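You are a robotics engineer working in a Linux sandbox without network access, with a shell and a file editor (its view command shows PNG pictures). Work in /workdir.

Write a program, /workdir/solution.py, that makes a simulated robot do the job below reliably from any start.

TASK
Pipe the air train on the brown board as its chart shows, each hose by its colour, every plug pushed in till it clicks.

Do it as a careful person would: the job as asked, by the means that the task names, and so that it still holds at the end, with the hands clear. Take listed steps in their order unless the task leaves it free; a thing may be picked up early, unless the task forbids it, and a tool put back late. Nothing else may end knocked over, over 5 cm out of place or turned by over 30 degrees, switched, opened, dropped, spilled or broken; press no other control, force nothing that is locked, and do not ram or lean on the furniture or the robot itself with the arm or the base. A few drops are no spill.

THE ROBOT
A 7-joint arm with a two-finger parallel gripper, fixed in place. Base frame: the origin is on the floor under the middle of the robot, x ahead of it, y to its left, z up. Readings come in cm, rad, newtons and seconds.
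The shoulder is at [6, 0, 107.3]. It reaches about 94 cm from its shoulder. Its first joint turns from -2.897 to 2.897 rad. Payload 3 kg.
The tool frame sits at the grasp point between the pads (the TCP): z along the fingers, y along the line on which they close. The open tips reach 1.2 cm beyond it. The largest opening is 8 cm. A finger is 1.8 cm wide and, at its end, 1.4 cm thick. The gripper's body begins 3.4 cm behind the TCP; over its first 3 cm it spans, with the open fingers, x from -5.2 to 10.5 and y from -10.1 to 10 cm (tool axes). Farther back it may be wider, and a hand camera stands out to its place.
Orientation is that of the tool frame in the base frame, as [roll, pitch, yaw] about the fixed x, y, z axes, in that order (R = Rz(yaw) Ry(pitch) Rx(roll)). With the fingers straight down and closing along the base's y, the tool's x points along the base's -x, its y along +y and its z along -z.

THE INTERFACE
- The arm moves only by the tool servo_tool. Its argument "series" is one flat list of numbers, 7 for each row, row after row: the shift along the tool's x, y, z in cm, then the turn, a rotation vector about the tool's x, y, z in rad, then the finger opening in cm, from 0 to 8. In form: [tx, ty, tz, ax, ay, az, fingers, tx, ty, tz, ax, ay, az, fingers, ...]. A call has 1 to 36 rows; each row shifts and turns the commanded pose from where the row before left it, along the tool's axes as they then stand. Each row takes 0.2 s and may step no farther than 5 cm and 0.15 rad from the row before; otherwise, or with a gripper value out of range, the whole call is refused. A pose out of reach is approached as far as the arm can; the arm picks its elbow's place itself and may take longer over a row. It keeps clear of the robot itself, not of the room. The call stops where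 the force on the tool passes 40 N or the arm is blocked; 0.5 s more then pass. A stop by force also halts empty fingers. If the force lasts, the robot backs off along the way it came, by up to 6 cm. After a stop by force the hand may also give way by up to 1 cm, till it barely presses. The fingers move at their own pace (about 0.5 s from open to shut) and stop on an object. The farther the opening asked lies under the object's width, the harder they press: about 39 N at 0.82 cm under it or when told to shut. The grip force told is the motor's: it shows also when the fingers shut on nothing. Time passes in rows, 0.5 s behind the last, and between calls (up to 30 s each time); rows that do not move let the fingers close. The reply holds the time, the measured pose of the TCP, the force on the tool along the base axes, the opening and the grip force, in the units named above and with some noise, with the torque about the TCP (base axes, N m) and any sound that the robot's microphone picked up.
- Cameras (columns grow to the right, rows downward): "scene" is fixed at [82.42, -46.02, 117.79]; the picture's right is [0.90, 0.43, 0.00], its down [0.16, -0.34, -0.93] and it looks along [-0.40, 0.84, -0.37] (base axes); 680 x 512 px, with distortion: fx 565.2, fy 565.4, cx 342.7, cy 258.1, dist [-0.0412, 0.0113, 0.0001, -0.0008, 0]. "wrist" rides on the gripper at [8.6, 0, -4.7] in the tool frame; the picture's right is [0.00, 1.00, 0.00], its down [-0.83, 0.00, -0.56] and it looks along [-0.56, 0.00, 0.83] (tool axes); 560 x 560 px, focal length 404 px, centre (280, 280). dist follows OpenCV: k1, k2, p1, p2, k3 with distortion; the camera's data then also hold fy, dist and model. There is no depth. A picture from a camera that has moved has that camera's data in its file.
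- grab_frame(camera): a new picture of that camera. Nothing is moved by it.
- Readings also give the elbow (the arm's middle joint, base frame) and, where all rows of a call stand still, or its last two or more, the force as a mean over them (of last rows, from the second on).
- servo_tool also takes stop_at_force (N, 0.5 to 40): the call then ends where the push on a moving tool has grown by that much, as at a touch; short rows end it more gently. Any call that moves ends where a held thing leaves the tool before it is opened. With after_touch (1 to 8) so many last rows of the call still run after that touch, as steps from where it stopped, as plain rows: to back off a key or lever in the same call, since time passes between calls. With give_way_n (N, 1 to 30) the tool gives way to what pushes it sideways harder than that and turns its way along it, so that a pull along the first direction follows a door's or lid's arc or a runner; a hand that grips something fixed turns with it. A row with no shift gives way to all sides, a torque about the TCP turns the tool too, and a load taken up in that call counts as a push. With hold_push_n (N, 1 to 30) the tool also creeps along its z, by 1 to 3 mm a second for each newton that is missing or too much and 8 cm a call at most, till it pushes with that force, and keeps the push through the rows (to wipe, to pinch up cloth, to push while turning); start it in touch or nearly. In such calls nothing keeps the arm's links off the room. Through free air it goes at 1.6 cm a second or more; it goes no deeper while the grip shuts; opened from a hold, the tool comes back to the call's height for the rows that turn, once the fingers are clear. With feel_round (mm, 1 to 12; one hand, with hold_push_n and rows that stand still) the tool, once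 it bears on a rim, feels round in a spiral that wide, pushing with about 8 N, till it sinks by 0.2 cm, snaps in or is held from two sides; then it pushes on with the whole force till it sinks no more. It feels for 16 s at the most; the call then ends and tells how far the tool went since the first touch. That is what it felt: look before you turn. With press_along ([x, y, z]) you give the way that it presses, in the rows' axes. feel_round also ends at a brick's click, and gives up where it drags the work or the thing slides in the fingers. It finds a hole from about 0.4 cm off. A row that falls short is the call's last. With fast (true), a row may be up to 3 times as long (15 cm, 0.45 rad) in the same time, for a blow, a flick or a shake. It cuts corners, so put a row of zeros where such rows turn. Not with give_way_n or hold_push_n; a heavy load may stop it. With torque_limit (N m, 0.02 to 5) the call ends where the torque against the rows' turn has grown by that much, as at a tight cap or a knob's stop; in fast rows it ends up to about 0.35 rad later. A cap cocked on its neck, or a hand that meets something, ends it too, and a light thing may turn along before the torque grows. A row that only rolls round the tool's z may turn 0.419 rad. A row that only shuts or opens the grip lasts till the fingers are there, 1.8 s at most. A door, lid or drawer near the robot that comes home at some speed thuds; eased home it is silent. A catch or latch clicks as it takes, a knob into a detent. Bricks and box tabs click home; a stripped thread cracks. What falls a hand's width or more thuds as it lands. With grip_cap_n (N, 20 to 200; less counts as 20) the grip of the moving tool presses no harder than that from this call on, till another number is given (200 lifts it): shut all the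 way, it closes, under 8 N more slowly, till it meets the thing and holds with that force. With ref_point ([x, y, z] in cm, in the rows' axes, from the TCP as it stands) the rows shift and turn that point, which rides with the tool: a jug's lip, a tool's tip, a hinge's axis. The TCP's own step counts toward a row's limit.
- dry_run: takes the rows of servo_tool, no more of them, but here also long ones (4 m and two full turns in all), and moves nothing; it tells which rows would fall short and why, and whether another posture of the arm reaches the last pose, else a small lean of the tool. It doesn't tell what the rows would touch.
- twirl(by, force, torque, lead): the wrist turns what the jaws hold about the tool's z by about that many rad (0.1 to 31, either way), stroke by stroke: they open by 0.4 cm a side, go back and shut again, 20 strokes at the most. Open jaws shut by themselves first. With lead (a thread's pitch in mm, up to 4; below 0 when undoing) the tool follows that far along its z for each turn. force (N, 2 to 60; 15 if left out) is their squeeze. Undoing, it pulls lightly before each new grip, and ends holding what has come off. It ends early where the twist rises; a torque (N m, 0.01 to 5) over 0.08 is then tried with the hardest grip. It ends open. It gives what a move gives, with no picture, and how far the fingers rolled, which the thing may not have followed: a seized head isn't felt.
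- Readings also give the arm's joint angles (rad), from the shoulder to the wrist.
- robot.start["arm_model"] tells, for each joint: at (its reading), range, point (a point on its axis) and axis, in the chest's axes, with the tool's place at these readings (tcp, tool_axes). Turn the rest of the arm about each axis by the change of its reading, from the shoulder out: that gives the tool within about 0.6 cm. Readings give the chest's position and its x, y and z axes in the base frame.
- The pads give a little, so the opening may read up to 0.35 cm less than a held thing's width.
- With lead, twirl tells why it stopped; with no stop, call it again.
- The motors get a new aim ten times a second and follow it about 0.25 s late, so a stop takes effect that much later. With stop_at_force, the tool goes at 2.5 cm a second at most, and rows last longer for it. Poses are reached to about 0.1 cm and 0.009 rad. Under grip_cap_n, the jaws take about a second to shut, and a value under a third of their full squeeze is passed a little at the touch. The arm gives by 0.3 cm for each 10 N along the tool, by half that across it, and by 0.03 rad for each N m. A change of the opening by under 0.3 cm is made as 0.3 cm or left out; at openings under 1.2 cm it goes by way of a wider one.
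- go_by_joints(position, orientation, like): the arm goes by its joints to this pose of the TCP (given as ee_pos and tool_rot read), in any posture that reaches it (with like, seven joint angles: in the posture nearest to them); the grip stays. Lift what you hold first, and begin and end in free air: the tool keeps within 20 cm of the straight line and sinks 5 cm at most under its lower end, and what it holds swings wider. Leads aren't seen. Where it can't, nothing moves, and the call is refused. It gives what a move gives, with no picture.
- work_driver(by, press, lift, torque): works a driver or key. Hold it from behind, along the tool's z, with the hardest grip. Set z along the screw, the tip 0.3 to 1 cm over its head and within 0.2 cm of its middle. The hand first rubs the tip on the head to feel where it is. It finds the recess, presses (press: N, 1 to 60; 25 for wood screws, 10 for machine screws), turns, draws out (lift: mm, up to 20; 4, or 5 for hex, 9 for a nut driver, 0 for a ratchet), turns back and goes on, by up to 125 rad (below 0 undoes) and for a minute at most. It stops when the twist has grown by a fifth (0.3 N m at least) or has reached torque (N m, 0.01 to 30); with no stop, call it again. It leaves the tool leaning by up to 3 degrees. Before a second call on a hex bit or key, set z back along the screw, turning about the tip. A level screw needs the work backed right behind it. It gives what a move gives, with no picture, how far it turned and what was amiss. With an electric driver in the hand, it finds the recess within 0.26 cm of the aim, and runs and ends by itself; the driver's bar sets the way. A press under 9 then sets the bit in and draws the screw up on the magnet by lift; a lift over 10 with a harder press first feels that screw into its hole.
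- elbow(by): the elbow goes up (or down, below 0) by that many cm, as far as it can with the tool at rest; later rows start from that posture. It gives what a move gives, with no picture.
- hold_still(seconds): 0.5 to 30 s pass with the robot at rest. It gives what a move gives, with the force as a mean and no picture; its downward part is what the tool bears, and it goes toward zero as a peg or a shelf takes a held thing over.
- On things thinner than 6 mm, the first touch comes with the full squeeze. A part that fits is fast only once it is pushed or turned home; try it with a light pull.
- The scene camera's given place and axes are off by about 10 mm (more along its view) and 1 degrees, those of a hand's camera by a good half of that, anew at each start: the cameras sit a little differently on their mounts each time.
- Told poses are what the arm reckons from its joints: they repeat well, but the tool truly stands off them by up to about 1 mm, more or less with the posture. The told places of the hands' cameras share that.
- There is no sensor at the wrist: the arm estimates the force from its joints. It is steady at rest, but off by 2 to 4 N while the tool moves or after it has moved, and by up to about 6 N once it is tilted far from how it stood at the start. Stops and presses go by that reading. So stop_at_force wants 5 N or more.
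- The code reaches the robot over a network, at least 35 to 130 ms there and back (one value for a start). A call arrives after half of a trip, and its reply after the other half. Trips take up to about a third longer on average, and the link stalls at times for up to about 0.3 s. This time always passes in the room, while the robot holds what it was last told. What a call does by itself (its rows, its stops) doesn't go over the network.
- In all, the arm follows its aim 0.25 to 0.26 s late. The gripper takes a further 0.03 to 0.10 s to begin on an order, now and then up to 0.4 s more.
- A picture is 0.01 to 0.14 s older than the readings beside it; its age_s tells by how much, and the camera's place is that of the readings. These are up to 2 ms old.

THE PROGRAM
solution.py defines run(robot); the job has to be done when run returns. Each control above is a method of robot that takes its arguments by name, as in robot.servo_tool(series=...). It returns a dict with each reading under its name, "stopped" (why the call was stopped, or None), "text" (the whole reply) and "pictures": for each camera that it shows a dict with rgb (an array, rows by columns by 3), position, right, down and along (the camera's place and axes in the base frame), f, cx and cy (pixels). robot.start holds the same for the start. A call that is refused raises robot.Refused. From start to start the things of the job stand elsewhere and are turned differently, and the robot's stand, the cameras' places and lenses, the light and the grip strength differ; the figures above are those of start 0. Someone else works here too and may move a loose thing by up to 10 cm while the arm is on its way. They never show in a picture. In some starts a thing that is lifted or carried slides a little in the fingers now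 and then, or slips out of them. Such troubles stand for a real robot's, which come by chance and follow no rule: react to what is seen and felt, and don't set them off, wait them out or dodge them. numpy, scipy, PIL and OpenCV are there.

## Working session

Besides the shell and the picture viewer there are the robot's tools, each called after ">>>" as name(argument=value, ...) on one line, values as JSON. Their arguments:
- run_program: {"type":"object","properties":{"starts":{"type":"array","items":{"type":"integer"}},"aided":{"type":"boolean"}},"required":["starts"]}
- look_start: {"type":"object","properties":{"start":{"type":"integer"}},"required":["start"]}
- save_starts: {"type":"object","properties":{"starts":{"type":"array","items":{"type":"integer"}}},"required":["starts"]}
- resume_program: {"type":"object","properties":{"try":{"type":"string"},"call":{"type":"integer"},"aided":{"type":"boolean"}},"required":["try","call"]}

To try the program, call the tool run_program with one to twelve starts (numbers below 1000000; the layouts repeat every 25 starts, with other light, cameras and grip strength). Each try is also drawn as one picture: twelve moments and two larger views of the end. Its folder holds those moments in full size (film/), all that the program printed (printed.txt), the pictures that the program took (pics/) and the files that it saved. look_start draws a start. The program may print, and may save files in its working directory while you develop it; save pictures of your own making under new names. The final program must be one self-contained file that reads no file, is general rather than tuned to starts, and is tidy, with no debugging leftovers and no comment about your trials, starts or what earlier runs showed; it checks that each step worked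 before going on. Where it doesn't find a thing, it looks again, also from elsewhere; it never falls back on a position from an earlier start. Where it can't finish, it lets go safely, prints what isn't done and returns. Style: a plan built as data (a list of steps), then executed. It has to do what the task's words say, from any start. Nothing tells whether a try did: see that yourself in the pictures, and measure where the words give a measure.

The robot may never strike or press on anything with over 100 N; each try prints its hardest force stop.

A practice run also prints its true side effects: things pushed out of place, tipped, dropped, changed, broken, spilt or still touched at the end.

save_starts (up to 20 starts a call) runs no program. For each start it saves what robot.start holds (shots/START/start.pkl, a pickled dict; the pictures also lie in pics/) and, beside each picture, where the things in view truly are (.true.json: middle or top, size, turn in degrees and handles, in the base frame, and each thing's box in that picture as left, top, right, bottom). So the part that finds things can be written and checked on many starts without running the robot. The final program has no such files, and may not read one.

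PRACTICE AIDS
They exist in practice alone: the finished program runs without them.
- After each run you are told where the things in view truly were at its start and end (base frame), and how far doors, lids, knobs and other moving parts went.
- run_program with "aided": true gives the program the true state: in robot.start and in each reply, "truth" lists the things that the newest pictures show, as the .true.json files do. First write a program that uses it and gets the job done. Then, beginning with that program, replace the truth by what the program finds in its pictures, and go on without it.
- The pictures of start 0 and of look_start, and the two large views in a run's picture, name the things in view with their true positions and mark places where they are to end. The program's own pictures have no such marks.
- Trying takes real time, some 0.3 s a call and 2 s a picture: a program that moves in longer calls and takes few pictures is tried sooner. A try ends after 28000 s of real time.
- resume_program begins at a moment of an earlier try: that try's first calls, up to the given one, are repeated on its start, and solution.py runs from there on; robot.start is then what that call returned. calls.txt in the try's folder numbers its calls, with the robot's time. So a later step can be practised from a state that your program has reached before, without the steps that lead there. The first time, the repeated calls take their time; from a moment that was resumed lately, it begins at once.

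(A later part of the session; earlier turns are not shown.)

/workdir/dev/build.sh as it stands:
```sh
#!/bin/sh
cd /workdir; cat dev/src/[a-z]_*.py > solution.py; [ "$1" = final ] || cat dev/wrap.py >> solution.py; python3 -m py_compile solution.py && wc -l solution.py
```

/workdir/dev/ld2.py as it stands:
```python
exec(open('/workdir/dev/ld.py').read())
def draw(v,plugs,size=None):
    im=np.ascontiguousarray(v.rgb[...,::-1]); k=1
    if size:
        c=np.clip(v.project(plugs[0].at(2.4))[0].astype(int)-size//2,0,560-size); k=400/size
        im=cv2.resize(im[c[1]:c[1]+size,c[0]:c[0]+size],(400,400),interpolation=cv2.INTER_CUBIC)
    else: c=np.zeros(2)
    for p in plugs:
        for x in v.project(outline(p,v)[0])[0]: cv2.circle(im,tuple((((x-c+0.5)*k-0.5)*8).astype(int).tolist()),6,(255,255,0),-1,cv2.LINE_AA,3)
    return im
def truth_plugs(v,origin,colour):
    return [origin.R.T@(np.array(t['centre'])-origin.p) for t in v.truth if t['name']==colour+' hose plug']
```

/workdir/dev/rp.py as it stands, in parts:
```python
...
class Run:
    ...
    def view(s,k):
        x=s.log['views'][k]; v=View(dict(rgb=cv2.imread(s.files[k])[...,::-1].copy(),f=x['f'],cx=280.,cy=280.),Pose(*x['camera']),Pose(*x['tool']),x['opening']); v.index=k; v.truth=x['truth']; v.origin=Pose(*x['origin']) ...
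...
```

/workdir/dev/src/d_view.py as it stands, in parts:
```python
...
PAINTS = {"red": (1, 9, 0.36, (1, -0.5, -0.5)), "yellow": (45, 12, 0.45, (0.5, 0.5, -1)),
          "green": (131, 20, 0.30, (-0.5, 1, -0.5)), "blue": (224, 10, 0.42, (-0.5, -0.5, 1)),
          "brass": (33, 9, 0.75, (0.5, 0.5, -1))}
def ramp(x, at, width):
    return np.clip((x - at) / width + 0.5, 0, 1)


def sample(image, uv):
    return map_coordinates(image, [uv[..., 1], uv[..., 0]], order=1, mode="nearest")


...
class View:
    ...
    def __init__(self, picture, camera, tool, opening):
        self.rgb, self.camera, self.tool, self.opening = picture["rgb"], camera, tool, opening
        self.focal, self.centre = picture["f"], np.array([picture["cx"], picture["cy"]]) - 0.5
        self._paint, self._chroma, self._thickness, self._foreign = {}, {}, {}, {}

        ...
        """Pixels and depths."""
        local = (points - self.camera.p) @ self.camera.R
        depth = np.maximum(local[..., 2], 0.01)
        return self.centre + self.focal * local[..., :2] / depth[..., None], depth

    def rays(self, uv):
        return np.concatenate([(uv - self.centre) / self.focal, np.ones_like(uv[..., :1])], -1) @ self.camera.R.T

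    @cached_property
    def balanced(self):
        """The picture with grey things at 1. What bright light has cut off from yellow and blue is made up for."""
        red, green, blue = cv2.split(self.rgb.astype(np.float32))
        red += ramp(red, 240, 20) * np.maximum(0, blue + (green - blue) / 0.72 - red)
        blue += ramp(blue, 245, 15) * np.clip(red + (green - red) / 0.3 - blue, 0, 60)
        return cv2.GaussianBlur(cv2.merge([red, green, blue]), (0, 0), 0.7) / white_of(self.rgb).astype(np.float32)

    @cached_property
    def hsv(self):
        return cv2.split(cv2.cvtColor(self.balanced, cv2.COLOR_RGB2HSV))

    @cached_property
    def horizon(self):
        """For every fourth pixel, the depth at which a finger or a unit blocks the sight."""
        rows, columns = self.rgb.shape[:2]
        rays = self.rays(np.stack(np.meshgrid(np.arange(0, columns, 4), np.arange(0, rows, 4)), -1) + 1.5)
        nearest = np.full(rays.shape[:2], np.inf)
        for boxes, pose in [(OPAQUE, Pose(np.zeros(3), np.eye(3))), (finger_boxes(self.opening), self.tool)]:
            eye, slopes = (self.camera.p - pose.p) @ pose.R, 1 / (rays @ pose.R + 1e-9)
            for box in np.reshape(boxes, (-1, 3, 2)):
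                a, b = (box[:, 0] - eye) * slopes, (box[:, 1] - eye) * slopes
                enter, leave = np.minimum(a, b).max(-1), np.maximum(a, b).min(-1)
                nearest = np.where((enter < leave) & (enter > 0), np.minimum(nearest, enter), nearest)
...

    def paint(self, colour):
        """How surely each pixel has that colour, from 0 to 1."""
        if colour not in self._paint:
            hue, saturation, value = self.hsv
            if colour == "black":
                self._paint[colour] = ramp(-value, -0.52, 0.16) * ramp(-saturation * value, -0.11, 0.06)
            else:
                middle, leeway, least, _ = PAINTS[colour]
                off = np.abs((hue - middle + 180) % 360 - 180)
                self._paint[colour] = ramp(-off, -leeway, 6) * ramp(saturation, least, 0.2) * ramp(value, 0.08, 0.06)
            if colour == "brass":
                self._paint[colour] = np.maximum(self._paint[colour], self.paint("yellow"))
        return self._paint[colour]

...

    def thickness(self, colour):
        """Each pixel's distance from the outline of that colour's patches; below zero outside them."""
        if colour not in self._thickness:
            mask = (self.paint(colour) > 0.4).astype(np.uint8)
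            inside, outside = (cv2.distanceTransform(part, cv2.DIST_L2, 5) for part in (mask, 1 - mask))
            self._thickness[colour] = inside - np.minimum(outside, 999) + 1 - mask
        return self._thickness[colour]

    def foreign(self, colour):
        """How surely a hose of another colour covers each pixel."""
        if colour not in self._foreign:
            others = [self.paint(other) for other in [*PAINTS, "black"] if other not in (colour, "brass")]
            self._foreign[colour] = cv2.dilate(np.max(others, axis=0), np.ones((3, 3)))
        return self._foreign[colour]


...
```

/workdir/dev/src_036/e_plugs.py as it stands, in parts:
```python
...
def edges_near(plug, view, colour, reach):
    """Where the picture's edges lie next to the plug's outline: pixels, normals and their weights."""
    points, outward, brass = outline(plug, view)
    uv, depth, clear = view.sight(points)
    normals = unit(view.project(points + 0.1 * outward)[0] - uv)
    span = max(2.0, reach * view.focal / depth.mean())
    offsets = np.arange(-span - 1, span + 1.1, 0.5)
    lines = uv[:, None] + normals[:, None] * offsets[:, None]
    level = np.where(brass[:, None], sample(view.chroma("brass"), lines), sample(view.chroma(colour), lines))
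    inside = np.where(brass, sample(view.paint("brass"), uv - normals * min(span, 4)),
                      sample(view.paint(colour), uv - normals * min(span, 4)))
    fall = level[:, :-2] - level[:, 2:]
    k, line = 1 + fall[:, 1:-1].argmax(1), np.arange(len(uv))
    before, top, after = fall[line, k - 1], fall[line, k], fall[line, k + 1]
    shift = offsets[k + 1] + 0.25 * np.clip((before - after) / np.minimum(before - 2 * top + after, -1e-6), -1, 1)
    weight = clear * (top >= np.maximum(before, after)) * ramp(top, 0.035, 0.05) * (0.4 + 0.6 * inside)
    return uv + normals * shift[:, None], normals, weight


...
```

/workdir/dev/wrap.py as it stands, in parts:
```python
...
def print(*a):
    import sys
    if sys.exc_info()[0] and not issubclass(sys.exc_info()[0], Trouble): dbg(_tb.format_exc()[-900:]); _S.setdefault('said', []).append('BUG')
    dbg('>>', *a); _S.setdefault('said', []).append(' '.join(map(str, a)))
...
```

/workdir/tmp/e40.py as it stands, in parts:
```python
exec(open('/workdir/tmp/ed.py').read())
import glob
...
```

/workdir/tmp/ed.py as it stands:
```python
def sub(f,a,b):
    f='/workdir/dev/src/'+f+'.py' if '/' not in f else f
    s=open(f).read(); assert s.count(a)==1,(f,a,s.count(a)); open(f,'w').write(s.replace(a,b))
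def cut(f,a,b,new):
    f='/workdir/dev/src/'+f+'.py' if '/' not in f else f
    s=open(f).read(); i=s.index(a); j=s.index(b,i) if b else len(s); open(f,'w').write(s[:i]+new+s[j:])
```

```bash
cd /workdir; cat dev/src/h_job* dev/src/j_work*
```

```text
# ---------------------------------------------------------------- what is known of the job, and looking

# What the chart shows. The black hose's other end is fixed to the pump.
CHART = {"red": ("FLOW OUT", "FOAM IN"), "yellow": ("FOAM OUT", "TRAP IN"), "green": ("TRAP OUT", "METER IN"),
         "blue": ("DRYER OUT", "FLOW IN"), "black": ("DRYER IN",)}

# Views as (turned left, sloping down) in degrees, the best first.
FROM_ABOVE = [(0, 68), (-35, 58), (35, 58), (20, 80), (-20, 80), (60, 60), (-60, 60), (0, 50), (-25, 42), (25, 42)]
FROM_FRONT = [(0, 25), (-28, 25), (28, 25), (-14, 40), (14, 40), (0, 50), (-40, 40), (40, 40)]
STATIONS = [np.array([s, d, 0.0]) for s, d in [(-22, -9), (5, -11), (30, -11), (55, -4)]]


def seat(socket):
    return Plug(SOCKETS[socket] - PIN_END * UP, -UP)


def balls_of(ends):
    return np.vstack([np.zeros((0, 4))] + [end.balls for end in ends])


class Watcher:
    """Finds the board and the hoses, and keeps track of which plugs are in."""

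    def __init__(self, robot):
        self.arm = Arm(robot)
        self.seated = set()
        self.ends = {colour: [] for colour in CHART}
        self.hanging = dict.fromkeys(CHART)
        self.under = set()

    def free_sockets(self, colour):
        return [socket for socket in CHART[colour] if socket not in self.seated]

    def other_balls(self, colour):
        return balls_of(end for other, ends in self.ends.items() if other != colour for end in ends)

    def anchor(self, colour):
        """Where one end of the hose is fast, or None."""
        fast = [SOCKETS[socket] for socket in CHART[colour] if socket in self.seated]
        return PUMP_OUTLET if colour == "black" else fast[0] if fast else None

    def obstacles(self, but=()):
        """The workplace with the plugs that stand in it."""
        standing = [(s - r, s + r, -r, r, z, z + height) for s, _, z in map(SOCKETS.get, self.seated - set(but))
                    for r, height in [(0.8, 2.4), (0.45, 3.4), (0.2, 4.4)]]
        return np.vstack([SOLIDS, *standing])

    def look_from(self, pose):
        """A view from that pose, or None where the hand has no room or the arm can't get there."""
        arm = self.arm
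        if gap(placed(hand_points(8.0), *pose), np.vstack([arm.solids, *arm.arch_boxes()])).min() > 1.5:
            with suppress(NoWay):
                arm.travel(pose)
                return arm.view()
        return None

    def look_round(self, target, angles, distance, count=3):
        self.arm.grip(8.0)
        views = []
        for yaw, slope in np.radians(angles):
            direction = np.cos(slope) * heading(yaw) - np.sin(slope) * UP
            poses = (look_pose(target, direction, distance * scale, -heading(yaw)) for scale in (1, 1.25, 0.85))
            views += islice(filter(None, map(self.look_from, poses)), 1)
            if len(views) == count:
                break
        return views

    def find_board(self):
        """Finds the row of sockets round the place that the scene camera faces, and from it the board's frame."""
        arm = self.arm
        arm.work_in(SAME)
        scene, shoulder = told_pose(arm.robot.start["pictures"]["scene"]), arm.kinematics.shoulder
        aim = scene.p + scene.R[:, 2] * (TABLE + 6 - scene.p[2]) / scene.R[2, 2]
        bearing = np.arctan2(*(aim - shoulder)[1::-1])
        for reach, swing in product((57, 66, 48), (0, -0.25, 0.25, -0.5, 0.5)):
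            out = heading(bearing + swing - np.pi / 2)
            view = self.look_from(look_pose(np.r_[shoulder[:2], TABLE + 10] + reach * out, 0.35 * out - UP, 38, -out))
            if board := view and guess_board(view, shoulder):
                return arm.work_in(board)
        raise Trouble("the board's sockets are not to be seen")

    def measure_board(self):
        """Refines the board's frame, and finds how the hand camera sits on its mount."""
        arm, views = self.arm, []
        arm.mount = SAME
        for s, yaw, slope, distance in [(18, 0, 75, 36), (6, -50, 62, 26), (12, 60, 75, 31), (30, 50, 62, 26),
                                        (24, -60, 75, 31), (28, 0, 42, 24), (18, 0, 50, 32), (7, 0, 42, 24)]:
            views += self.look_round(np.array([s, 0, 10.0]), [(yaw, slope)], distance)
        arm.mount, correction = calibrate(views)
        arm.work_in(compose(arm.origin, correction))

    def sight(self, colour, views, box, plugless=False):
        """Notes the hose's loose ends if the views show a plug in the box; with plugless, else any stretch of it."""
        ends = find_ends(views, colour, box, self.obstacles(), len(self.free_sockets(colour)))
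        if plugless and not ends and len(line := find_line(views, colour, box)) > 12:
            anchor = self.anchor(colour)
            backward = anchor is not None and np.linalg.norm(line[[0, -1], :2] - anchor[:2], axis=1).argmax()
            ends = [End(None, line[::-1] if backward else line)]
        self.ends[colour] = ends or self.ends[colour]
        return ends

    def find_hoses(self):
        """Notes where each hose lies, and which lies under which."""
        self.arm.arches["black"] = PUMP_OUTLET + [[-1, 0, 3], [-3, 0, 4]]
        views = [view for station in STATIONS for view in self.look_round(station, FROM_ABOVE, 38, 2)]
        found = [colour for colour in CHART if self.sight(colour, views, (*TABLE_TOP[:3], 22, 0.3, 2.4), True)]
        hidden = {(a, b): hidden_by(views, b, self.ends[a]) for a, b in permutations(found, 2) if b != "black"}
        self.under = {(a, b) for a, b in hidden if hidden[a, b] > hidden.get((b, a), 9) + 0.3}

    def order(self):
        """The colours as listed, but a hose that lies on another before that one."""
        left, order = list(CHART), []
        while left:
            order.append(min(left, key=lambda colour: any((colour, other) in self.under for other in left)))
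            left.remove(order[-1])
        return order

    def locate(self, colour):
        """Looks for the hose's loose ends, first where they were, then everywhere. Returns the views."""
        anchor = self.anchor(colour)
        if self.hanging[colour] is not None:
            expected, _, z = self.hanging[colour]
            opposite, z = anchor[0] + np.copysign(HANG_ASIDE, anchor[0] - expected), max(z, 3) + 2
            for s, z, distance, reach in [(expected, z, 27, 9), (opposite, z, 27, 9), (anchor[0], 14, 38, 22)]:
                views = self.look_round(np.array([s, -3.5, z]), FROM_FRONT, distance)
                self.confirm(colour, views)
                if self.sight(colour, views, (s - reach, s + reach, -13, 3, 0.3, z + 12)):
                    return views
        targets = [self.middle(colour)] if self.ends[colour] else [] if anchor is None else [anchor]
        targets += sorted(STATIONS, key=lambda station: np.linalg.norm(station - (targets + STATIONS)[0]))
        for target in targets:
            for _ in range(3):
                views = self.look_round(target, FROM_ABOVE, 33)
                box = (target[0] - 24, target[0] + 24, TABLE_TOP[2] - 2, target[1] + 22, 0.3, 16)
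                ends = self.sight(colour, views, box, True)
                if not ends or np.linalg.norm(self.middle(colour) - target) < (9 if ends[0].plug else 3):
                    break
                target = self.middle(colour)
            if ends:
                for other in CHART:
                    near = np.linalg.norm(balls_of(self.ends[other])[:, :3] - target, axis=1) < 16
                    if other != colour and near.any():
                        self.sight(other, views, (*box[:5], 2.7))
                return views
        raise Trouble(f"the {colour} hose is not to be seen")

    def middle(self, colour):
        """The middle of the loose part of a hose, as last seen."""
        points = balls_of(End(plug, line[:16] if plug else line) for plug, line in self.ends[colour])[:, :3]
        return np.clip((points.min(0) + points.max(0)) / 2, (TABLE_TOP[0], TABLE_TOP[2], 0), (TABLE_TOP[1], 15, 10))

    def stands(self, colour, socket, views):
        """Whether the views show a plug of that colour home in the socket; None if they don't show the place."""
        views = [view for view in views if view.sight(seat(socket).at(np.array([1.8, 4.5])))[2].all()]
        if len(views) < 2:
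            return None
        risen = fit_plug(views, colour, seat(socket)).tip[2] - seat(socket).tip[2]
        return misfit(views, colour, seat(socket).at(np.linspace(2.0, 3.8, 4))).mean() < 0.3 and risen < 0.45

    def confirm(self, colour, views):
        """Checks that the hose's plugs which have clicked still stand in their sockets."""
        for socket in self.seated & set(CHART[colour]):
            if self.stands(colour, socket, views) not in (None, True):
                self.note_out(colour, socket)
                raise Trouble(f"the {colour} plug doesn't stand in {socket}")

    def note_in(self, colour, socket, hanging):
        """Notes a seated plug, and where the hose's other one hangs if that is still loose."""
        other = self.anchor(colour) if hanging is None else hanging
        self.seated.add(socket)
        self.ends[colour], self.hanging[colour] = [], hanging
        self.arm.arches[colour] = arch(SOCKETS[socket] + 3.4 * UP, other + 3 * UP)

    def note_out(self, colour, socket):
        self.seated.discard(socket)
        self.ends[colour], self.hanging[colour] = [End(None, SOCKETS[socket][None])], None
        if self.anchor(colour) is None:
            self.arm.arches.pop(colour, None)


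# ---------------------------------------------------------------- handling

# Tilts of a plug that sticks in its socket, in degrees: about the jaws' line and across it.
ROCKING = [(3, 0), (-3, 0), (0, 2.5), (0, -2.5)]
REST = np.zeros(6)


class Job(Planner):
    """Takes the plugs and seats them. Its way_back holds the poses by which the held hose can be put down."""

    def __init__(self, robot):
        super().__init__(robot)
        self.holding, self.way_back, self.checked = None, (), set()

    def reach_for(self, grasp, postures):
        """Brings the open hand before a grasp, in the first of the postures that the arm can get into."""
        self.arm.grip(grasp.opening)
        for posture in postures:
            with suppress(NoWay):
                return self.arm.travel(grasp.before, postures=[posture])
        self.missed.append(grasp)
        raise NoWay("the arm can't get to the hose")

    def close_on(self, colour, grasp, least, most):
        """Moves in and shuts the fingers on something of about that width."""
        arm = self.arm
        self.missed.append(grasp)
        self.checked.clear()
        arm.line([Pose(grasp.pose.p - 1.5 * grasp.approach, grasp.pose.R)], stop_at_force=12)
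        arm.line([grasp.pose], step=0.3, stop_at_force=12)
        if np.linalg.norm(arm.pose.p - grasp.pose.p) > 0.45:
            raise Trouble("the open hand stopped short of its grasp")
        arm.grip(0.0)
        if not least < arm.width < most:
            raise Trouble(f"the fingers closed to {arm.width:.2f} cm")
        self.holding, self.missed = colour, []

    def let_go(self, opening, way):
        """Opens the fingers and draws the hand back."""
        self.arm.grip(opening)
        self.holding, self.way_back = None, ()
        self.arm.line([Pose(self.arm.pose.p - 6 * way, self.arm.pose.R)], step=1.0)

    def move_hose(self, colour):
        """Brings a hose whose plugs can't be grasped slantwise to a better place."""
        arm, (handle, grasp, postures, way) = self.arm, self.choose_move(colour)
        self.tried[colour].append(handle.point)
        self.reach_for(grasp, postures)
        if misfit([arm.view()], colour, handle.point - np.outer([0, 1.5], handle.axis)).min() > 0.6:
            raise Trouble(f"the {colour} hose is no longer where it was")
        self.close_on(colour, grasp, 0.25, 2 * handle.radius + 0.4)
        self.way_back = (way[0], grasp.pose)
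        arm.line(way[:1], step=1.0)
        arm.travel(way[-2], [way[1:-2]], hose=colour)
        arm.line([raised(way[-1], 0.1)], step=0.5, stop_at_force=10)
        self.ends[colour] = [end.moved(compose(way[-1], inverse(grasp.pose))) for end in self.ends[colour]]
        self.let_go(grasp.opening, unit(way[-1].R[:, 2] - UP * (way[-1].p[2] < 3)))

    def prepare(self, colour):
        """Finds a plug of the hose to take, and moves the hose if need be. Returns the pick and the views."""
        for _ in range(4):
            views = self.locate(colour)
            if pick := self.choose_pick(colour):
                return pick, views
            if not self.seated & set(CHART[colour]):
                self.move_hose(colour)
            elif pick := self.choose_reseat(colour):
                return pick, views
        raise Trouble(f"no plug of the {colour} hose can be grasped")

    def in_hand(self, colour, expected, wary=True):
        """Looks at the held plug, and gives it in the tool's axes. If wary, a blur or a slight turn isn't believed."""
        view = self.arm.view()
        plug, sharp = fit_held(view, expected.moved(view.tool))
        held = plug.moved(inverse(view.tool))
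        if likeness([view], colour, *plug) < 0.55 or not 2.85 < held.tip @ held.axis < 4.5:
            raise Trouble(f"the {colour} plug doesn't sit right in the fingers")
        if wary and sharp < 28:
            return expected
        turned = held.axis - expected.axis
        return Plug(held.tip, unit(expected.axis + turned * (ramp(np.linalg.norm(turned), 0.06, 0.04) if wary else 1)))

    def take(self, colour, pick, views):
        """Takes the plug and holds it upright before its socket. Returns how it is held."""
        arm, grasp, plug = self.arm, pick.grasp, skewed(pick.plug, pick.grasp.way, pick.skew)
        self.reach_for(grasp, pick.postures)
        if not pick.out_of:
            if not (seen := last_look(views, arm.view(), colour, pick.plug)):
                raise Trouble(f"the {colour} plug is no longer where it was")
            plug, slant = skewed(seen, grasp.way, pick.skew), np.arcsin(plug.axis @ grasp.pose.R[:, 2])
            grasp = plug_grasp(plug, grasp.way, slant, grasp.opening)
        self.close_on(colour, grasp, 1.2, 1.7)
        tip, axis = plug.moved(inverse(arm.pose))
        held = Plug(tip * [1, 0, 1], unit(axis * [1, 0, 1]))
        goal = upright(held, pick.yaw, SOCKETS[pick.socket] + WAITING)
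        ways = carry_ways(grasp, plug, goal, pick.out_of)
        if pick.out_of:
            self.note_out(colour, pick.out_of)
            down = plug_grasp(self.resting_places(colour, pick.hang[0])[0], -UP).pose
            self.way_back = (ways[0][-2], raised(down, 14), raised(down, 3), down)
        else:
            self.in_hand(colour, held)
            self.way_back = (*ways[0][-3::-1], raised(grasp.pose, 0.3))
        arm.line(ways[0][:1], step=0.5 if pick.out_of else 1.0)
        arm.travel(goal, [way[1:-1] for way in ways], load=[held.tip], hose=colour)
        return self.in_hand(colour, held)

    def press(self, rows, force, **options):
        """Presses the held plug down through the rows; true once it has clicked."""
        arm = self.arm
        arm.servo(rows, hold_push_n=force, press_along=(-UP @ arm.pose.R).tolist(), **options)
        if arm.width < 1.1:
            raise Trouble(f"the {self.holding} plug left the fingers")
        return "snap" in arm.sounds

    def try_socket(self, held, socket, yaw, wide):
        """Sets the pin on the hole, feels for that within wide (mm) if need be, and pushes. True if it clicks."""
        arm, face = self.arm, SOCKETS[socket]

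        def entered():
            return held.moved(arm.pose).tip[2] < face[2] - 0.3

        for _ in range(2):
            arm.line([upright(held, yaw, face + 0.3 * UP)], step=0.5)
        arm.sounds = ""
        arm.line([upright(held, yaw, face - 0.7 * UP)], step=0.12, stop_at_force=8)
        clicked = not entered() and self.press([REST] * 4, 13)
        if not clicked and not entered():
            clicked = self.press([REST] * 4, 12, feel_round=wide)
            arm.line([upright(held, yaw, held.moved(arm.pose).tip)])
        if clicked or not entered():
            return clicked
        clicked, tilt = self.press([REST] * 6, 24), np.zeros(3)
        for pitch, roll in ROCKING:
            rock = np.radians(pitch * np.array([0, 1, 0]) + roll * np.cross(held.axis, [0, 1, 0])) - tilt
            count, tilt = int(np.ceil(np.linalg.norm(rock) / 0.012)), tilt + rock
            rows = [np.r_[0, 0, 0, rock / count]] * count + [REST] * 2
            clicked = clicked or self.press(rows, 27, ref_point=held.at(0.6).tolist())
        return clicked

    def push_home(self, colour, held, socket, yaw):
        """Brings the pin over the hole and pushes till the plug clicks; where it doesn't, lifts it and looks again."""
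        arm, face = self.arm, SOCKETS[socket]
        if not arm.line([upright(held, yaw, face + shift) for shift in ([0, -4, 1.5], [0, 0, 1.2])], step=1.0):
            raise Trouble(f"the way to {socket} was blocked ({arm.reading['stopped']})")
        for attempt, wide in enumerate((4, 4, 7, 9)):
            held = self.in_hand(colour, held, wary=not attempt)
            if self.try_socket(held, socket, yaw, wide):
                return
            arm.line([upright(held, yaw, held.moved(arm.pose).tip), upright(held, yaw, face + 1.4 * UP)], step=0.4)
        raise Trouble(f"the {colour} plug doesn't click in {socket}")

    def plug_in(self, colour):
        """Takes one plug of the hose and seats it."""
        pick, views = self.prepare(colour)
        socket, yaw = pick.socket, pick.yaw
        self.push_home(colour, self.take(colour, pick, views), socket, yaw)
        self.note_in(colour, socket, None if pick.hang is None else hanging_place(socket, yaw, pick.hang))
        self.let_go(2.1, heading(yaw) - 0.4 * UP)
        print(f"{colour} plug clicked into {socket}")

    def pipe(self, colour):
        for _ in range(5):
            if self.free_sockets(colour):
                self.plug_in(colour)
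        if self.free_sockets(colour):
            raise Trouble("its second plug stays out of the hand's reach")

    def inspect(self, colour):
        """Seats any plug of the hose that is out, and looks at both unless nothing was handled since the last look."""
        self.pipe(colour)
        if colour not in self.checked:
            middle = np.mean([SOCKETS[socket] for socket in CHART[colour]], axis=0)
            self.confirm(colour, self.look_round(middle + 2 * UP, FROM_FRONT, 30))
            self.checked.add(colour)

    def put_back(self):
        """Puts down what the hand holds, if anything, and clears the hand."""
        arm = self.arm
        if self.way_back and arm.width > 0.25:
            with suppress(Trouble):
                if 9 < arm.pose.p[2] < 19 and gap(arm.pose.p * [1, 1, 0], BOARD) < 0.1:
                    arm.line([Pose(arm.pose.p + shift, arm.pose.R) for shift in ([0, 0, 2.5], [0, -9, 3])], step=0.7)
                arm.travel(self.way_back[-2], [self.way_back[:-2]], hose=self.holding)
            arrived = np.linalg.norm(arm.pose.p - self.way_back[-2].p) < 2
            down = self.way_back[-1] if arrived else Pose(np.r_[arm.pose.p[:2], 3], arm.pose.R)
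            arm.line([down], step=0.7, stop_at_force=10)
        if arm.opening < 8:
            self.let_go(min(8.0, max(arm.opening, arm.width + 1.2)), arm.pose.R[:, 2])

    def park(self):
        self.arm.grip(8.0)
        self.arm.travel(Pose(np.array([18, -22, 34.0]), frame(-UP, -heading(0))))


# ---------------------------------------------------------------- the plan

Step = namedtuple("Step", "name action arguments tries")


def execute(job, plan):
    """Runs the steps in order, each till it works or its tries are used up. Returns those that never worked."""
    failed = []
    for step in plan:
        for _ in range(step.tries):
            try:
                step.action(job, *step.arguments)
                break
            except Exception as trouble:
                print(f"{step.name}: {trouble}")
                job.put_back()
        else:
            failed.append(step)
    return failed


def run(robot):
    job = Job(robot)
    survey = [Step("find the board", Job.find_board, (), 2),
              Step("measure the board", Job.measure_board, (), 2),
              Step("find the hoses", Job.find_hoses, (), 2)]
    if not any(execute(job, [step]) for step in survey):
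        order = job.order()
        execute(job, [*(Step(f"pipe the {colour} hose", Job.pipe, (colour,), 7) for colour in order),
                      *(Step(f"check the {colour} hose", Job.inspect, (colour,), 3) for colour in order * 2),
                      Step("draw the hand clear", Job.park, (), 2)])
    missing = [f"{colour} in {socket}" for colour in CHART for socket in job.free_sockets(colour)]
    print("not done: " + ", ".join(missing) if missing else "all nine plugs are in")
```

```bash
cd /workdir; cat dev/src/i_choose*; cat tmp/k9.py; cat tmp/ed.py
```

```text
# ---------------------------------------------------------------- choosing how to take and where to put

# A plug to take: how the jaws are skewed on it, the grasp, how its other end will hang (None if that is fast),
# and the socket that it stands in, if any; then the postures to come in, its new socket and the hand's heading there.
Pick = namedtuple("Pick", "plug skew grasp hang out_of postures socket yaw", defaults=[None] * 4)
# A place to take a hose by: which end is wanted, how far along the hose from that end's plug, and its curvature there.
Handle = namedtuple("Handle", "point axis radius wanted arc curve")
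# A hose to move: its handle, the grasp, the postures to come in, and the key poses to its new place.
Move = namedtuple("Move", "handle grasp postures way")
SLIDE_HEIGHT = 4.0
# Where a held plug's tip waits, from its socket.
WAITING = np.array([0.0, -8.5, 2.5])


def best_first(options, *tests):
    """Yields (cost, thing) in the order of the costs. Each test gives a further cost and a new thing, or None."""
    queue = sorted((cost, rank, 0, thing) for rank, (cost, thing) in enumerate(options))
    while queue:
        cost, rank, passed, thing = heapq.heappop(queue)
        if passed == len(tests):
            yield cost, thing
        elif result := tests[passed](thing):
            heapq.heappush(queue, (cost + result[0], rank, passed + 1, result[1]))


class Planner(Watcher):
    """Chooses grasps and ways. It remembers grasps that missed, handles that were tried, and awkward hangs."""

    def __init__(self, robot):
        super().__init__(robot)
        self.missed = []
        self.tried, self.awkward = ({colour: [] for colour in CHART} for _ in range(2))

    def placements(self, colour, held, hang):
        """Sockets and headings for the held plug that hand and arm reach with ease, with costs, the best first."""
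        free, options = self.free_sockets(colour) if hang is None else CHART[colour], []
        obstacles = self.obstacles(free)
        hoses = np.vstack([np.zeros((0, 3)), *(line for other, line in self.arm.arches.items() if other != colour)])
        for socket, yaw in product(free, np.radians(np.arange(-80, 81, 10))):
            pose = upright(held, yaw, seat(socket).tip)
            brushed = gap((hoses - pose.p) @ pose.R, [*PALM_BOXES, WRIST_BOX]) < HOSE_RADIUS
            cost = abs(yaw) + 0.06 * brushed.sum()
            if hang is not None:
                cost += hanging_cost(socket, free[1 - free.index(socket)], yaw, hang)
                s, d, _ = hanging_place(socket, yaw, hang)
                cost += 2 * sum(abs(s - x[0]) < 2.5 and d > x[1] - 1.2 for x in self.awkward[colour])
            options.append((cost, (socket, yaw)))

        def room(place):
            pose = upright(held, place[1], seat(place[0]).tip)
            least = clearance((*finger_boxes(2.0), *PALM_BOXES), 0.6, *pose, obstacles)
            return 60 * max(0.0, 0.3 - least), place

        def ease(place):
            poses = [upright(held, place[1], tip) for tip in (seat(place[0]).tip, SOCKETS[place[0]] + WAITING)]
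            least = min(max(map(self.arm.kinematics.margin, self.arm.postures(pose)), default=0) for pose in poses)
            return least and (10 * max(0.0, 0.4 - least), place)

        return best_first(options, room, ease)

    def completed(self, colour, pick):
        """The pick with a socket to which the arm can carry the plug, and the cost of that; or None."""
        plug = skewed(pick.plug, pick.grasp.way, pick.skew)
        held = plug.moved(inverse(pick.grasp.pose))
        for cost, (socket, yaw) in islice(self.placements(colour, held, pick.hang), 3):
            ways = carry_ways(pick.grasp, plug, upright(held, yaw, SOCKETS[socket] + WAITING), pick.out_of)
            if postures := self.arm.entries_for(pick.grasp, ways, colour, [held.tip]):
                return cost, pick._replace(postures=postures, socket=socket, yaw=yaw)
        return None

    def onward_costs(self, colour):
        """For each loose end, how much worse it is to seat it first than the other one."""
        ends = self.ends[colour]
        if self.anchor(colour) is not None or not ends[0].plug:
            return np.zeros(len(ends))
        hangs = [end.hang for end in ends] + [np.array([-ends[0].side * HANG_ASIDE, 0, -HANG_LOWER])]
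        costs = np.array([next(self.placements(colour, HELD, hang), [99])[0] for hang in hangs[:2]])
        return (costs - costs.min())[:len(ends)]

    def choose_pick(self, colour):
        """The best slanted grasp on a loose plug, or None."""
        obstacles, balls, options, blocked = self.obstacles(), balls_of(sum(self.ends.values(), [])), [], []
        for end, onward in zip(self.ends[colour], self.onward_costs(colour)):
            if not end.plug or onward > 4.6 + 2.5 * len(self.tried[colour]):
                continue
            around = end.without_stretch(balls, end.plug.at(2.4))
            hang = end.hang if self.anchor(colour) is None else None
            for (way, cost), skew, slant, opening in product(
                    ways_onto(end.plug.axis), (0, 8, -8, 16, -16, 24, -24), (45, 49, 40, 54, 35, 59), (3.4, 2.4)):
                cost += onward + abs(skew) / 8 + abs(slant - 45) / 6 + 0.6 * (opening < 3)
                if opening > 2.1 + 0.035 * abs(skew):
                    options.append((cost, (end, around, hang, way, skew, np.radians(slant), opening)))

        def fits(option):
            end, around, hang, way, skew, slant, opening = option
            grasp = plug_grasp(skewed(end.plug, way, skew), way, slant, opening)
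            # A plug that hangs swings away as soon as the gripper's body touches its hose.
            pushes = max(0.0, 0.35 * (end.plug.axis[2] < -0.5) - grasp.hose_room(end.line[:12]))
            missed = sum(map(grasp.resembles, self.missed))
            if pushes > 0.45 or missed > 1 or not self.arm.kinematics.may_reach(grasp.pose):
                return None
            if (clutter := grasp.clutter(around)) > 0.2 or (room := grasp.room(obstacles)) < 0.2:
                return None
            cost = 6 * clutter + 8 * pushes + 2 * missed + (3 + 6 * bool(self.missed)) * max(0.0, 0.7 - room)
            return cost, Pick(end.plug, skew, grasp, hang)

        for _, pick in best_first(options, fits):
            if len(blocked) < 6 and not any(pick.grasp.resembles(grasp, 0.35) for grasp in blocked):
                if self.arm.entries(pick.grasp.before, pick.grasp.pose):
                    if result := self.completed(colour, pick):
                        return result[1]
                    blocked.append(pick.grasp)
        return None

    def choose_reseat(self, colour):
        """A grasp on the hose's one seated plug, to seat it anew so that the other one hangs within reach; or None."""
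        other, = self.free_sockets(colour)
        socket, = self.seated & set(CHART[colour])
        toward = np.sign(SOCKETS[other] - SOCKETS[socket])[0]
        usual = SOCKETS[socket] + [toward * HANG_ASIDE, 0, -HANG_LOWER]
        place = usual if self.hanging[colour] is None else self.hanging[colour]
        self.awkward[colour].append(place)
        for seen in (end.plug.at(2.4) for end in self.ends[colour] if end.plug and end.plug.axis[2] < -0.5):
            # A plug that is caught on or behind the units doesn't show how it would hang if it were free.
            if seen[2] < SOCKETS[socket][2] - 1 and (seen[1] < 0.5 or seen[0] > BOARD[1]):
                place = seen
                self.awkward[colour].append(seen)
        balls, options = balls_of(end for end in self.ends[colour] if end.plug), []
        balls = balls[np.linalg.norm(balls[:, :2] - SOCKETS[socket][:2], axis=1) > 1.2]
        for yaw in np.radians(np.arange(-50, 51, 10)):
            grasp = plug_grasp(seat(socket), heading(yaw), SLANT, 2.2)
            pick = Pick(seat(socket), 0, grasp, turn(-yaw * UP) @ (place - SOCKETS[socket] - UP), socket)
            if grasp.room(self.obstacles([socket])) > 0.3:
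                cost = abs(yaw) + 6 * grasp.clutter(balls, palm=0.02) + 2 * sum(map(grasp.resembles, self.missed))
                options.append((cost + next(self.placements(colour, HELD, pick.hang), [99])[0], pick))
        results = (self.completed(colour, pick) for _, pick in best_first(options))
        return next((result[1] for result in results if result), None)

    def suits(self, plug):
        """Whether a plug that lay about so could be grasped slantwise and turned upright, with some leeway."""
        level = Plug(np.r_[plug.tip[:2], 0.72], unit(plug.axis * [1, 1, 0]))
        grasps = [plug_grasp(skewed(level, UP, skew), -UP) for skew in (0, -20, 20)]
        return (level.axis[1] < 0.5 and all(self.arm.kinematics.may_reach(grasp.before, 3.5) for grasp in grasps)
                and clearance(PALM_BOXES, 1.2, *grasps[0].pose, SOLIDS[1:]) > 1.2 and grasps[0].room(SOLIDS) > 0.5
                and all(self.arm.postures(grasp.pose) for grasp in grasps))

    def resting_places(self, colour, aside):
        """Where before the board a plug could be laid, with the hose's other one to that side; the best first."""
        others, places = self.other_balls(colour)[:, :3], []
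        for s, sign in product(range(-5, 50, 5), (1, -1)):
            plug, partner = (Plug(np.array([s, -12 + sign * np.sign(aside) * half, 1.1]), np.array([sign, 0, 0.0]))
                             for half in (-3, 3))
            cost = (np.abs(others - plug.at(10))[:, :2] < [15, 9]).all(1).sum() + abs(s - 25)
            if colour != "black" or (s < 10 and sign > 0):
                places.append((cost + 50 * (not self.suits(plug)) + 25 * (not self.suits(partner)), plug))
        return [plug for _, plug in best_first(places)]

    def handles(self, colour):
        """Places to take the hose by, with costs: best a plug, but the middle if it has to be lifted off things."""
        ends, loose, out = self.ends[colour], self.anchor(colour) is None, []
        tangled = loose and not lies_flat(ends)
        for wanted, onward in zip(ends, self.onward_costs(colour)):
            for end, (back, cost) in product(ends, [(2.7, 0), (1.5, 1.5), (0.7, 3)]):
                if end.plug:
                    arc = back - SLEEVE_END if end is wanted else HOSE_LENGTH + SLEEVE_END - back
                    out.append((onward + cost + 3 * tangled + 5 * (arc > 0),
                                Handle(end.plug.at(back), end.plug.axis, 0.72, wanted, arc, 0.0)))
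            line = wanted.line
            first = 0 if wanted.plug or not loose else max(0, HOSE_LENGTH - len(line)) // 2
            for k in range(2, min(len(line) - 2, HOSE_LENGTH if loose else 13)):
                point, arc, to_middle = line[k], first + k, HOSE_LENGTH / 2 - first - k
                axis, curve = unit(line[k - 1] - line[k + 1]), np.linalg.norm(line[k - 2] + line[k + 2] - 2 * point) / 4
                if 0 < point[2] < 1.0:
                    point, axis = np.r_[point[:2], HOSE_RADIUS], unit(axis * [1, 1, 0])
                cost = min(4.5 + arc / 4, 3 + abs(to_middle) / 2) if tangled else 1.5 + arc / 4 + 10 * curve
                handle = Handle(point, axis * np.sign(to_middle), HOSE_RADIUS, wanted, arc, curve)
                out.append((onward + min(cost, 7), handle))
        return [(cost, handle) for cost, handle in out if handle.point[2] > 0 and inland(handle.point) > 0.5]

    def handle_grasps(self, colour):
        """Handles with grasps by which the hose can be moved, each with a cost: the best two for each stretch."""
        obstacles, balls, options, taken = self.obstacles(), balls_of(sum(self.ends.values(), [])), [], []
        for (cost, handle), skew, slant, camera in product(
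                self.handles(colour), (0, 20, -20, 35, -35), np.radians([0, 25, -25, 48, -48]), (1, -1)):
            cost += 2 * sum(np.linalg.norm(handle.point - x) < 2.5 for x in self.tried[colour])
            options.append((cost + abs(slant) * 2 + (skew / 16) ** 2, (handle, skew, slant, camera)))

        def is_new(handle):
            return sum(other.wanted is handle.wanted and abs(other.arc - handle.arc) < 4 for other in taken) < 2

        def fits(option):
            handle, skew, slant, camera = option
            way, opening = ways_onto(handle.axis)[0][0], 2 * handle.radius + 1.3 + 0.03 * abs(skew)
            depth = 1.2 * np.cos(slant) + 0.9 * abs(np.sin(slant)) - min(0.8, handle.point[2] - 0.06)
            axis = turn(way * np.radians(skew)) @ handle.axis
            grasp = grasp_at(handle.point, axis, way, slant, depth, opening, camera)
            if not is_new(handle) or not self.arm.kinematics.may_reach(grasp.before) or grasp.room(obstacles) < 0.4:
                return None
            end = min(self.ends[colour], key=lambda end: np.linalg.norm(end.balls[:, :3] - handle.point, axis=1).min())
            clutter = grasp.clutter(end.without_stretch(balls, handle.point))
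            return 25 * clutter + 4 * sum(map(grasp.resembles, self.missed)), (handle, grasp)

        for cost, (handle, grasp) in best_first(options, fits):
            if is_new(handle) and self.arm.entries(grasp.before, grasp.pose):
                taken.append(handle)
                yield cost, (handle, grasp)

    def swings(self, colour, points, heavy, pivot, outward):
        """Turns about pivot and shifts that leave the points clear, and the heavy ones inland; with costs, in order.

        What lies at the pivot can be drawn outward, but hardly be pushed, or slip sideways.
        """
        rest = cKDTree(np.vstack([self.other_balls(colour)[:, :2], [999, 999]]))
        anchor, options = self.anchor(colour), []
        for angle in np.radians(np.arange(-96, 97, 6)):
            spin = turn(UP * angle)
            shifts = lattice((-1, 24, -1, 1, 0, 0), 1.0) @ frame(UP, spin @ outward).T
            moved = (pivot + shifts[:, None] + (points - pivot) @ spin.T) * [1, 1, 0]
            fine = (gap(moved, [BOARD, CHART_STAND]).min(1) > 1.0) & (inland(moved) > np.where(heavy, 3.0, -4)).all(1)
            if anchor is not None:
                fine &= np.linalg.norm(moved[:, 0] - anchor, axis=1) < HOSE_LENGTH - 5
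            crowding = np.maximum(0, 3.5 - rest.query(moved[..., :2], distance_upper_bound=4)[0]) * (1 + 3 * heavy)
            costs = np.linalg.norm(moved - points * [1, 1, 0], axis=2).mean(1) + 8 * crowding.mean(1)
            costs += (np.maximum(0, np.where(heavy, 6, 1) - inland(moved)) * np.where(heavy, 1.6, 0.6)).max(1)
            options += [(cost, (angle, shift)) for cost, shift in zip(costs[fine], shifts[fine]) if cost < 32]
        return best_first(options)

    def slides(self, colour, handle, grasp):
        """For a hose that lies flat: key poses that slide it to where it suits, with costs.

        Held near a plug or near its bend, the hose swings round the other of the two, and draws that after it.
        It isn't held in the bend itself: the jaws would straighten that, and spread the plugs.
        """
        ends, wanted, loose = self.ends[colour], handle.wanted, self.anchor(colour) is None
        plug = wanted.plug or Plug(wanted.line[0], unit(wanted.line[0] - wanted.line[2]))
        plugs = [end.plug.at(back) for end in ends if end.plug for back in (1.0, 3.0)]
        points = np.vstack([*plugs, wanted.line[:HOSE_LENGTH if loose else 8:3]])
        near_bend = loose and abs(handle.arc - HOSE_LENGTH / 2) < 10
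        pivot = plug.at(2.4) if near_bend else wanted.line[:HOSE_LENGTH // 2 + 1][-1]
        beside = [plug.at(2.4) - end.plug.at(2.4) for end in ends if end.plug and end is not wanted]
        heavy = np.arange(len(points)) < len(plugs)
        swings = self.swings(colour, points, heavy, pivot, handle.point - pivot) if handle.curve < 0.15 else []
        for cost, (angle, shift) in swings:
            motions = [sliding(pivot, angle * share, shift * share) for share in np.linspace(0, 1, 5)]
            step = plug.moved(motions[-1]).at(2.4) - plug.at(2.4)
            parted = all(np.linalg.norm(x) > 3.6 or (step @ unit(x) > 4.5 and handle.arc < 9) for x in beside)
            clear = min(gap(placed(points * [1, 1, 0], *motion), BOARD).min() for motion in motions[2:]) > -0.1
            if np.linalg.norm(step) + 12 * abs(angle) > 4 and parted and clear and self.suits(plug.moved(motions[-1])):
                poses = [compose(motion, grasp.pose) for motion in motions]
                yield max(0.0, cost - 10) / 4, [raised(pose, SLIDE_HEIGHT) for pose in poses] + poses[-1:]

    def lifts(self, colour, handle, grasp):
        """Key poses that lift the hose clear of everything, bring it before the board and lay it along that."""
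        to_middle, height = HOSE_LENGTH / 2 - handle.arc, 14 if colour == "black" else 30
        aside = handle.wanted.side * np.sign(to_middle)
        hold = compose(inverse(Pose(handle.point, frame(grasp.way, handle.axis))), grasp.pose)
        first, back = raised(grasp.pose, SLIDE_HEIGHT), SLEEVE_END + HOSE_LENGTH / 2 - abs(to_middle)
        # What hangs over the table's edge is drawn away from it, or it would catch there.
        overhangs = any(end.line[:, 2].min() < -4 for end in self.ends[colour])
        start = Pose(np.array([first.p[0], TABLE_TOP[2] - 6, first.p[2] + 4]), first.R) if overhangs else first
        for place, side in product(self.resting_places(colour, aside), (1, -1)):
            if abs(to_middle) < 5:
                goal = compose(Pose(np.array([place.at(19)[0], -10.5, 1.1]), frame(-UP, side * heading(0))), hold)
                over = Pose(goal.p + 14 * place.axis + (height - 5) * UP, goal.R)
            else:
                goal = compose(Pose(place.at(back), frame(-UP, place.axis)), hold)
                over = raised(goal, height)
            drawn = 8 * (side < 0) * unit((self.arm.kinematics.shoulder - start.p) * [1, 1, 0])
            s, d, _ = start.p + drawn
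            yield 0.0, [first, start, Pose(np.array([s, d, over.p[2] + 3]), first.R),
                        Pose(np.array([s, min(d, over.p[1]), over.p[2] + 2]), over.R), over, raised(goal, 3), goal]

    def choose_move(self, colour):
        """How to take the hose to a better place.

        Sliding is preferred till it has been tried enough: a hose that is lifted may take along one that crosses it.
        """
        line = self.ends[colour][0].line
        crossed = (np.linalg.norm(self.other_balls(colour)[:, None, :2] - line[:, :2], axis=2) < 0.8).any()
        kinds = {self.lifts: (5 if len(self.tried[colour]) < 3 else -5) + 4 * crossed}
        if lies_flat(self.ends[colour]):
            kinds[self.slides] = 0
        options = [(cost + kinds[ways], (ways, *hold)) for cost, hold in islice(self.handle_grasps(colour), 20)
                   for ways in kinds]

        def carried(option):
            ways, handle, grasp = option
            reached = ((cost, way) for cost, way in islice(ways(colour, handle, grasp), 16) if all(
                Grasp(pose, -UP, grasp.opening).room(SOLIDS) > 0.3 and self.arm.postures(pose) for pose in way[::-1]))
            for cost, way in islice(reached, 3):
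                if postures := self.arm.entries_for(grasp, [way[:-1]], colour):
                    return cost, Move(handle, grasp, postures, way)
            return None

        for _, move in best_first(options, carried):
            return move
        raise Trouble(f"the hand can't bring the {colour} hose to a better place")
exec(open('/workdir/dev/rp.py').read())
import json,resource,faulthandler
faulthandler.enable(); faulthandler.dump_traceback_later(200,exit=True)
def load(f):
    j=json.load(open(f.replace('.png','.json'))); j['rgb']=cv2.imread(f)[...,::-1].copy(); return j
d='/workdir/runs/037_start211'
fs=sorted([f for f in glob.glob(d+'/pics/*_wrist.png')],key=lambda f:int(os.path.basename(f).split('_')[0]))[1:]
P=[load(f) for f in fs]
st=pickle.load(open('/workdir/shots/11/start.pkl','rb'))
offset=compose(inverse(told_pose(st['pictures']['wrist'])),Pose(np.array(st['ee_pos']),Rot.from_euler('xyz',st['tool_rot']).as_matrix()))
def mk(p,origin,mount):
    t=compose(inverse(origin),told_pose(p)); return View(p,compose(t,mount),compose(t,offset),8)
board=guess_board(mk(P[0],SAME,SAME),np.array([6,0,107.3]))
mount,c=calibrate([mk(p,board,SAME) for p in P[1:9]]); board=compose(board,c); print(board.p,mount.p)
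views=[mk(p,board,mount) for p in P[9:]]
j=Job(FakeRobot(st)); j.arm.work_in(board)
for colour in CHART:
    t=time.time(); e=j.sight(colour,views,(*TABLE_TOP[:3], 22, 0.3, 2.4),True)
    print(colour,[(x.plug and x.plug.at(2.4),len(x.line)) for x in e],'%.1fs'%(time.time()-t),resource.getrusage(0).ru_maxrss//1024,'MB',flush=True)
def sub(f,a,b):
    f='/workdir/dev/src/'+f+'.py' if '/' not in f else f
    s=open(f).read(); assert s.count(a)==1,(f,a,s.count(a)); open(f,'w').write(s.replace(a,b))
def cut(f,a,b,new):
    f='/workdir/dev/src/'+f+'.py' if '/' not in f else f
    s=open(f).read(); i=s.index(a); j=s.index(b,i) if b else len(s); open(f,'w').write(s[:i]+new+s[j:])
```

```bash
cd /workdir; cat > tmp/e1.py <<'EOF'
exec(open('/workdir/tmp/ed.py').read())
sub('d_view','self._paint, self._chroma, self._thickness, self._foreign = {}, {}, {}, {}','self._thickness, self._foreign = {}, {}')
cut('d_view','    @cached_property\n    def hsv','    @cached_property\n    def horizon','')
cut('d_view','    def paint(self, colour):','    def thickness','''    @cached_property
    def paints(self):
        """For each colour, how surely each pixel has it, from 0 to 1."""
        hue, saturation, value = cv2.split(cv2.cvtColor(self.balanced, cv2.COLOR_RGB2HSV))
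        paints = {"black": ramp(-value, -0.52, 0.16) * ramp(-saturation * value, -0.11, 0.06)}
        for colour, (middle, leeway, least, _) in PAINTS.items():
            off = np.abs((hue - middle + 180) % 360 - 180)
            paints[colour] = ramp(-off, -leeway, 6) * ramp(saturation, least, 0.2) * ramp(value, 0.08, 0.06)
        return {**paints, "brass": np.maximum(paints["brass"], paints["yellow"])}

    def chroma(self, colour, uv):
        """At these pixels, a level that steps down evenly across the outline of a thing of that colour."""
        mix = PAINTS[colour][3] if colour in PAINTS else (-0.25, -0.25, -0.25)
        return sum(share * sample(self.balanced[..., k], uv) for k, share in enumerate(mix))

''')
sub('d_view','self._thickness[colour] = inside - np.minimum(outside, 999) + 1 - mask','self._thickness = {colour: inside - np.minimum(outside, 999) + 1 - mask}')
sub('d_view','''[self.paint(other) for other in [*PAINTS, "black"] if other not in (colour, "brass")]''','''[paint for other, paint in self.paints.items() if other not in (colour, "brass")]''')
sub('d_view','self._foreign[colour] = cv2.dilate(np.max(others, axis=0), np.ones((3, 3)))','self._foreign = {colour: cv2.dilate(np.max(others, axis=0), np.ones((3, 3)))}')
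sub('e_plugs','sample(view.chroma("brass"), lines), sample(view.chroma(colour), lines)','view.chroma("brass", lines), view.chroma(colour, lines)')
import re,glob
for f in glob.glob('/workdir/dev/src/*.py'):
    s=open(f).read(); t=re.sub(r'\.paint\(([^()]*)\)',r'.paints[\1]',s)
    if s!=t: open(f,'w').write(t); print(f)
EOF
cp -r dev/src dev/src_037; python tmp/k9.py; python tmp/e1.py; grep -n "paint" dev/src/*.py | grep -v "^dev/src/d_view"; dev/build.sh; python tmp/k9.py; cat dev/rp.py
```

```text
[31.57 47.01 74.05] [-0.09  0.36 -0.02]
red [(array([ 5.83, -8.59,  0.79]), 38), (array([  4.85, -13.32,   0.75]), 38)] 2.9s 293 MB
yellow [(array([ 16.36, -13.98,   0.7 ]), 38), (array([15.57, -9.21,  0.75]), 38)] 2.9s 329 MB
green [(array([58.43,  1.87,  0.76]), 38), (array([53.7 ,  2.95,  0.77]), 38)] 3.0s 360 MB
blue [(array([43.15, -7.02,  0.78]), 38), (array([47.85, -8.25,  0.78]), 38)] 1.8s 391 MB
black [(array([-30.06,  -8.91,   0.7 ]), 38)] 2.5s 423 MB
/workdir/dev/src/d_view.py
/workdir/dev/src/e_plugs.py
dev/src/e_plugs.py:35:            shown = np.max([sample(view.paints[c], uv) for c in wanted], axis=0)
dev/src/e_plugs.py:91:    inside = np.where(brass, sample(view.paints["brass"], uv - normals * min(span, 4)),
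dev/src/e_plugs.py:92:                      sample(view.paints[colour], uv - normals * min(span, 4)))
dev/src/e_plugs.py:194:        to_brass = cv2.distanceTransform((view.paints["brass"] < 0.5).astype(np.uint8), cv2.DIST_L2, 3)
dev/src/e_plugs.py:343:        hidden, seen = hidden + clear * sample(view.paints[colour], uv), seen + clear
1980 solution.py
[31.57 47.01 74.05] [-0.09  0.36 -0.02]
red [(array([ 5.83, -8.59,  0.79]), 38), (array([  4.85, -13.32,   0.75]), 38)] 2.9s 243 MB
yellow [(array([ 16.36, -13.98,   0.7 ]), 38), (array([15.57, -9.21,  0.75]), 38)] 2.8s 279 MB
green [(array([58.43,  1.87,  0.76]), 38), (array([53.7 ,  2.95,  0.77]), 38)] 2.8s 283 MB
blue [(array([43.15, -7.02,  0.78]), 38), (array([47.85, -8.25,  0.78]), 38)] 1.8s 283 MB
black [(array([-30.06,  -8.91,   0.7 ]), 38)] 2.6s 283 MB
# replay helper: R=Run('runs/016_start0'); R.view(k); job,seen=R.job(event_index)
exec(open('/workdir/dev/ld2.py').read())
import os
class FakeRobot:
    class Refused(Exception): pass
    def __init__(s,start): s.start=start
class Run:
    def __init__(s,d):
        if not d.startswith('/'): d='/workdir/runs/'+d.replace('runs/','')
        s.d=d; s.log=pickle.load(open(d+'/log.pkl','rb')); s.files=sorted([f for f in glob.glob(d+'/pics/*_wrist.png') if not os.path.basename(f).startswith('000')],key=lambda f:int(os.path.basename(f).split('_')[0]))
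        s.start=s.log.get('start') or pickle.load(open('/workdir/shots/%d/start.pkl'%(int(d.split('start')[1])%25),'rb'))
    def view(s,k):
        x=s.log['views'][k]; v=View(dict(rgb=cv2.imread(s.files[k])[...,::-1].copy(),f=x['f'],cx=280.,cy=280.),Pose(*x['camera']),Pose(*x['tool']),x['opening']); v.index=k; v.truth=x['truth']; v.origin=Pose(*x['origin']); return v
    def sights(s): return [e for e in s.log['events'] if e[0]=='sight']
    def mk(s,st):
        j=Job(FakeRobot(s.start)); j.arm.work_in(Pose(*st['origin'])); j.seated=set(st['seated']); j.hanging.update(st['hanging']); j.awkward.update(st.get('awkward2',{})); j.tried.update(st.get('tried',{})); j.arm.arches={'black':PUMP_OUTLET+[[-1,0,3],[-3,0,4]],**st['arches']}; j.under=st['under']
        j.ends={c:[End(p and Plug(*p),l) for p,l in es] for c,es in st['ends'].items()}
        j.arm.mount=Pose(*st['mount']); j.arm.reading=dict(s.start,**st['reading']); j.arm.opening=st['opening']
        return j
    def located(s,v0):
        "job as after the locate whose first view is v0"
        e=[e for e in s.log['events'] if e[0]=='located' and e[2] and e[2][0]==v0][0]
        return s.mk(e[3]),e[1],[s.view(k) for k in e[2]]
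    def sighted(s,v0):
        e=[e for e in s.sights() if e[2] and e[2][0]==v0][0]
        return s.mk(e[4]),e[1],[s.view(k) for k in e[2]],e[3]
    def mont(s,ks,out='/workdir/tmp/m.png',cols=4,scale=0.6): mont([s.files[k] for k in ks],out,cols,scale)

class SimRobot:
    "kinematic stand-in: joints follow orders"
    class Refused(Exception): pass
    def __init__(s,start,q,verbose=True):
        s.start=start; s.k=Kinematics(start,SAME); s.q=np.array(q,float); s.w=8.; s.verbose=verbose; s.moves=[]
        p,R,_,_=s.k.forward(s.q); s.pose=Pose(p[0],R[0])
    def ik(s,pose):
        for _ in range(15):
            e,J=s.k._miss(s.q[None],pose.p,pose.R); w=np.array([1,1,1,30,30,30.]); e,J=e[0,:6]*w,J[0,:6]*w[:,None]
            s.q=np.clip(s.q-np.linalg.solve(J.T@J+np.eye(7),J.T@e),s.k.low,s.k.high)
        s.pose=pose
    def reply(s): return {'ee_pos':s.pose.p,'tool_rot':Rot.from_matrix(s.pose.R).as_euler('xyz'),'joint angles':s.q.copy(),'opening':s.w,'stopped':None,'text':''}
    def go_by_joints(s,position,orientation,like):
        s.moves.append((s.q.copy(),np.array(like)))
        s.q=np.array(like); s.ik(Pose(np.array(position),Rot.from_euler('xyz',orientation).as_matrix()))
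        if s.verbose: print('   go',s.q.round(2),np.round(position,1))
        return s.reply()
    def servo_tool(s,series,**k):
        for r in np.reshape(series,(-1,7)): s.ik(compose(s.pose,Pose(r[:3],turn(r[3:6])))); s.w=max(r[6],1.38)
        return s.reply()
    def hold_still(s,seconds): return s.reply()
def simulate(j,start,verbose=True):
    j.arm.robot=SimRobot(start,j.arm.joints,verbose); j.arm.reading=j.arm.robot.reply(); return j.arm.robot
```

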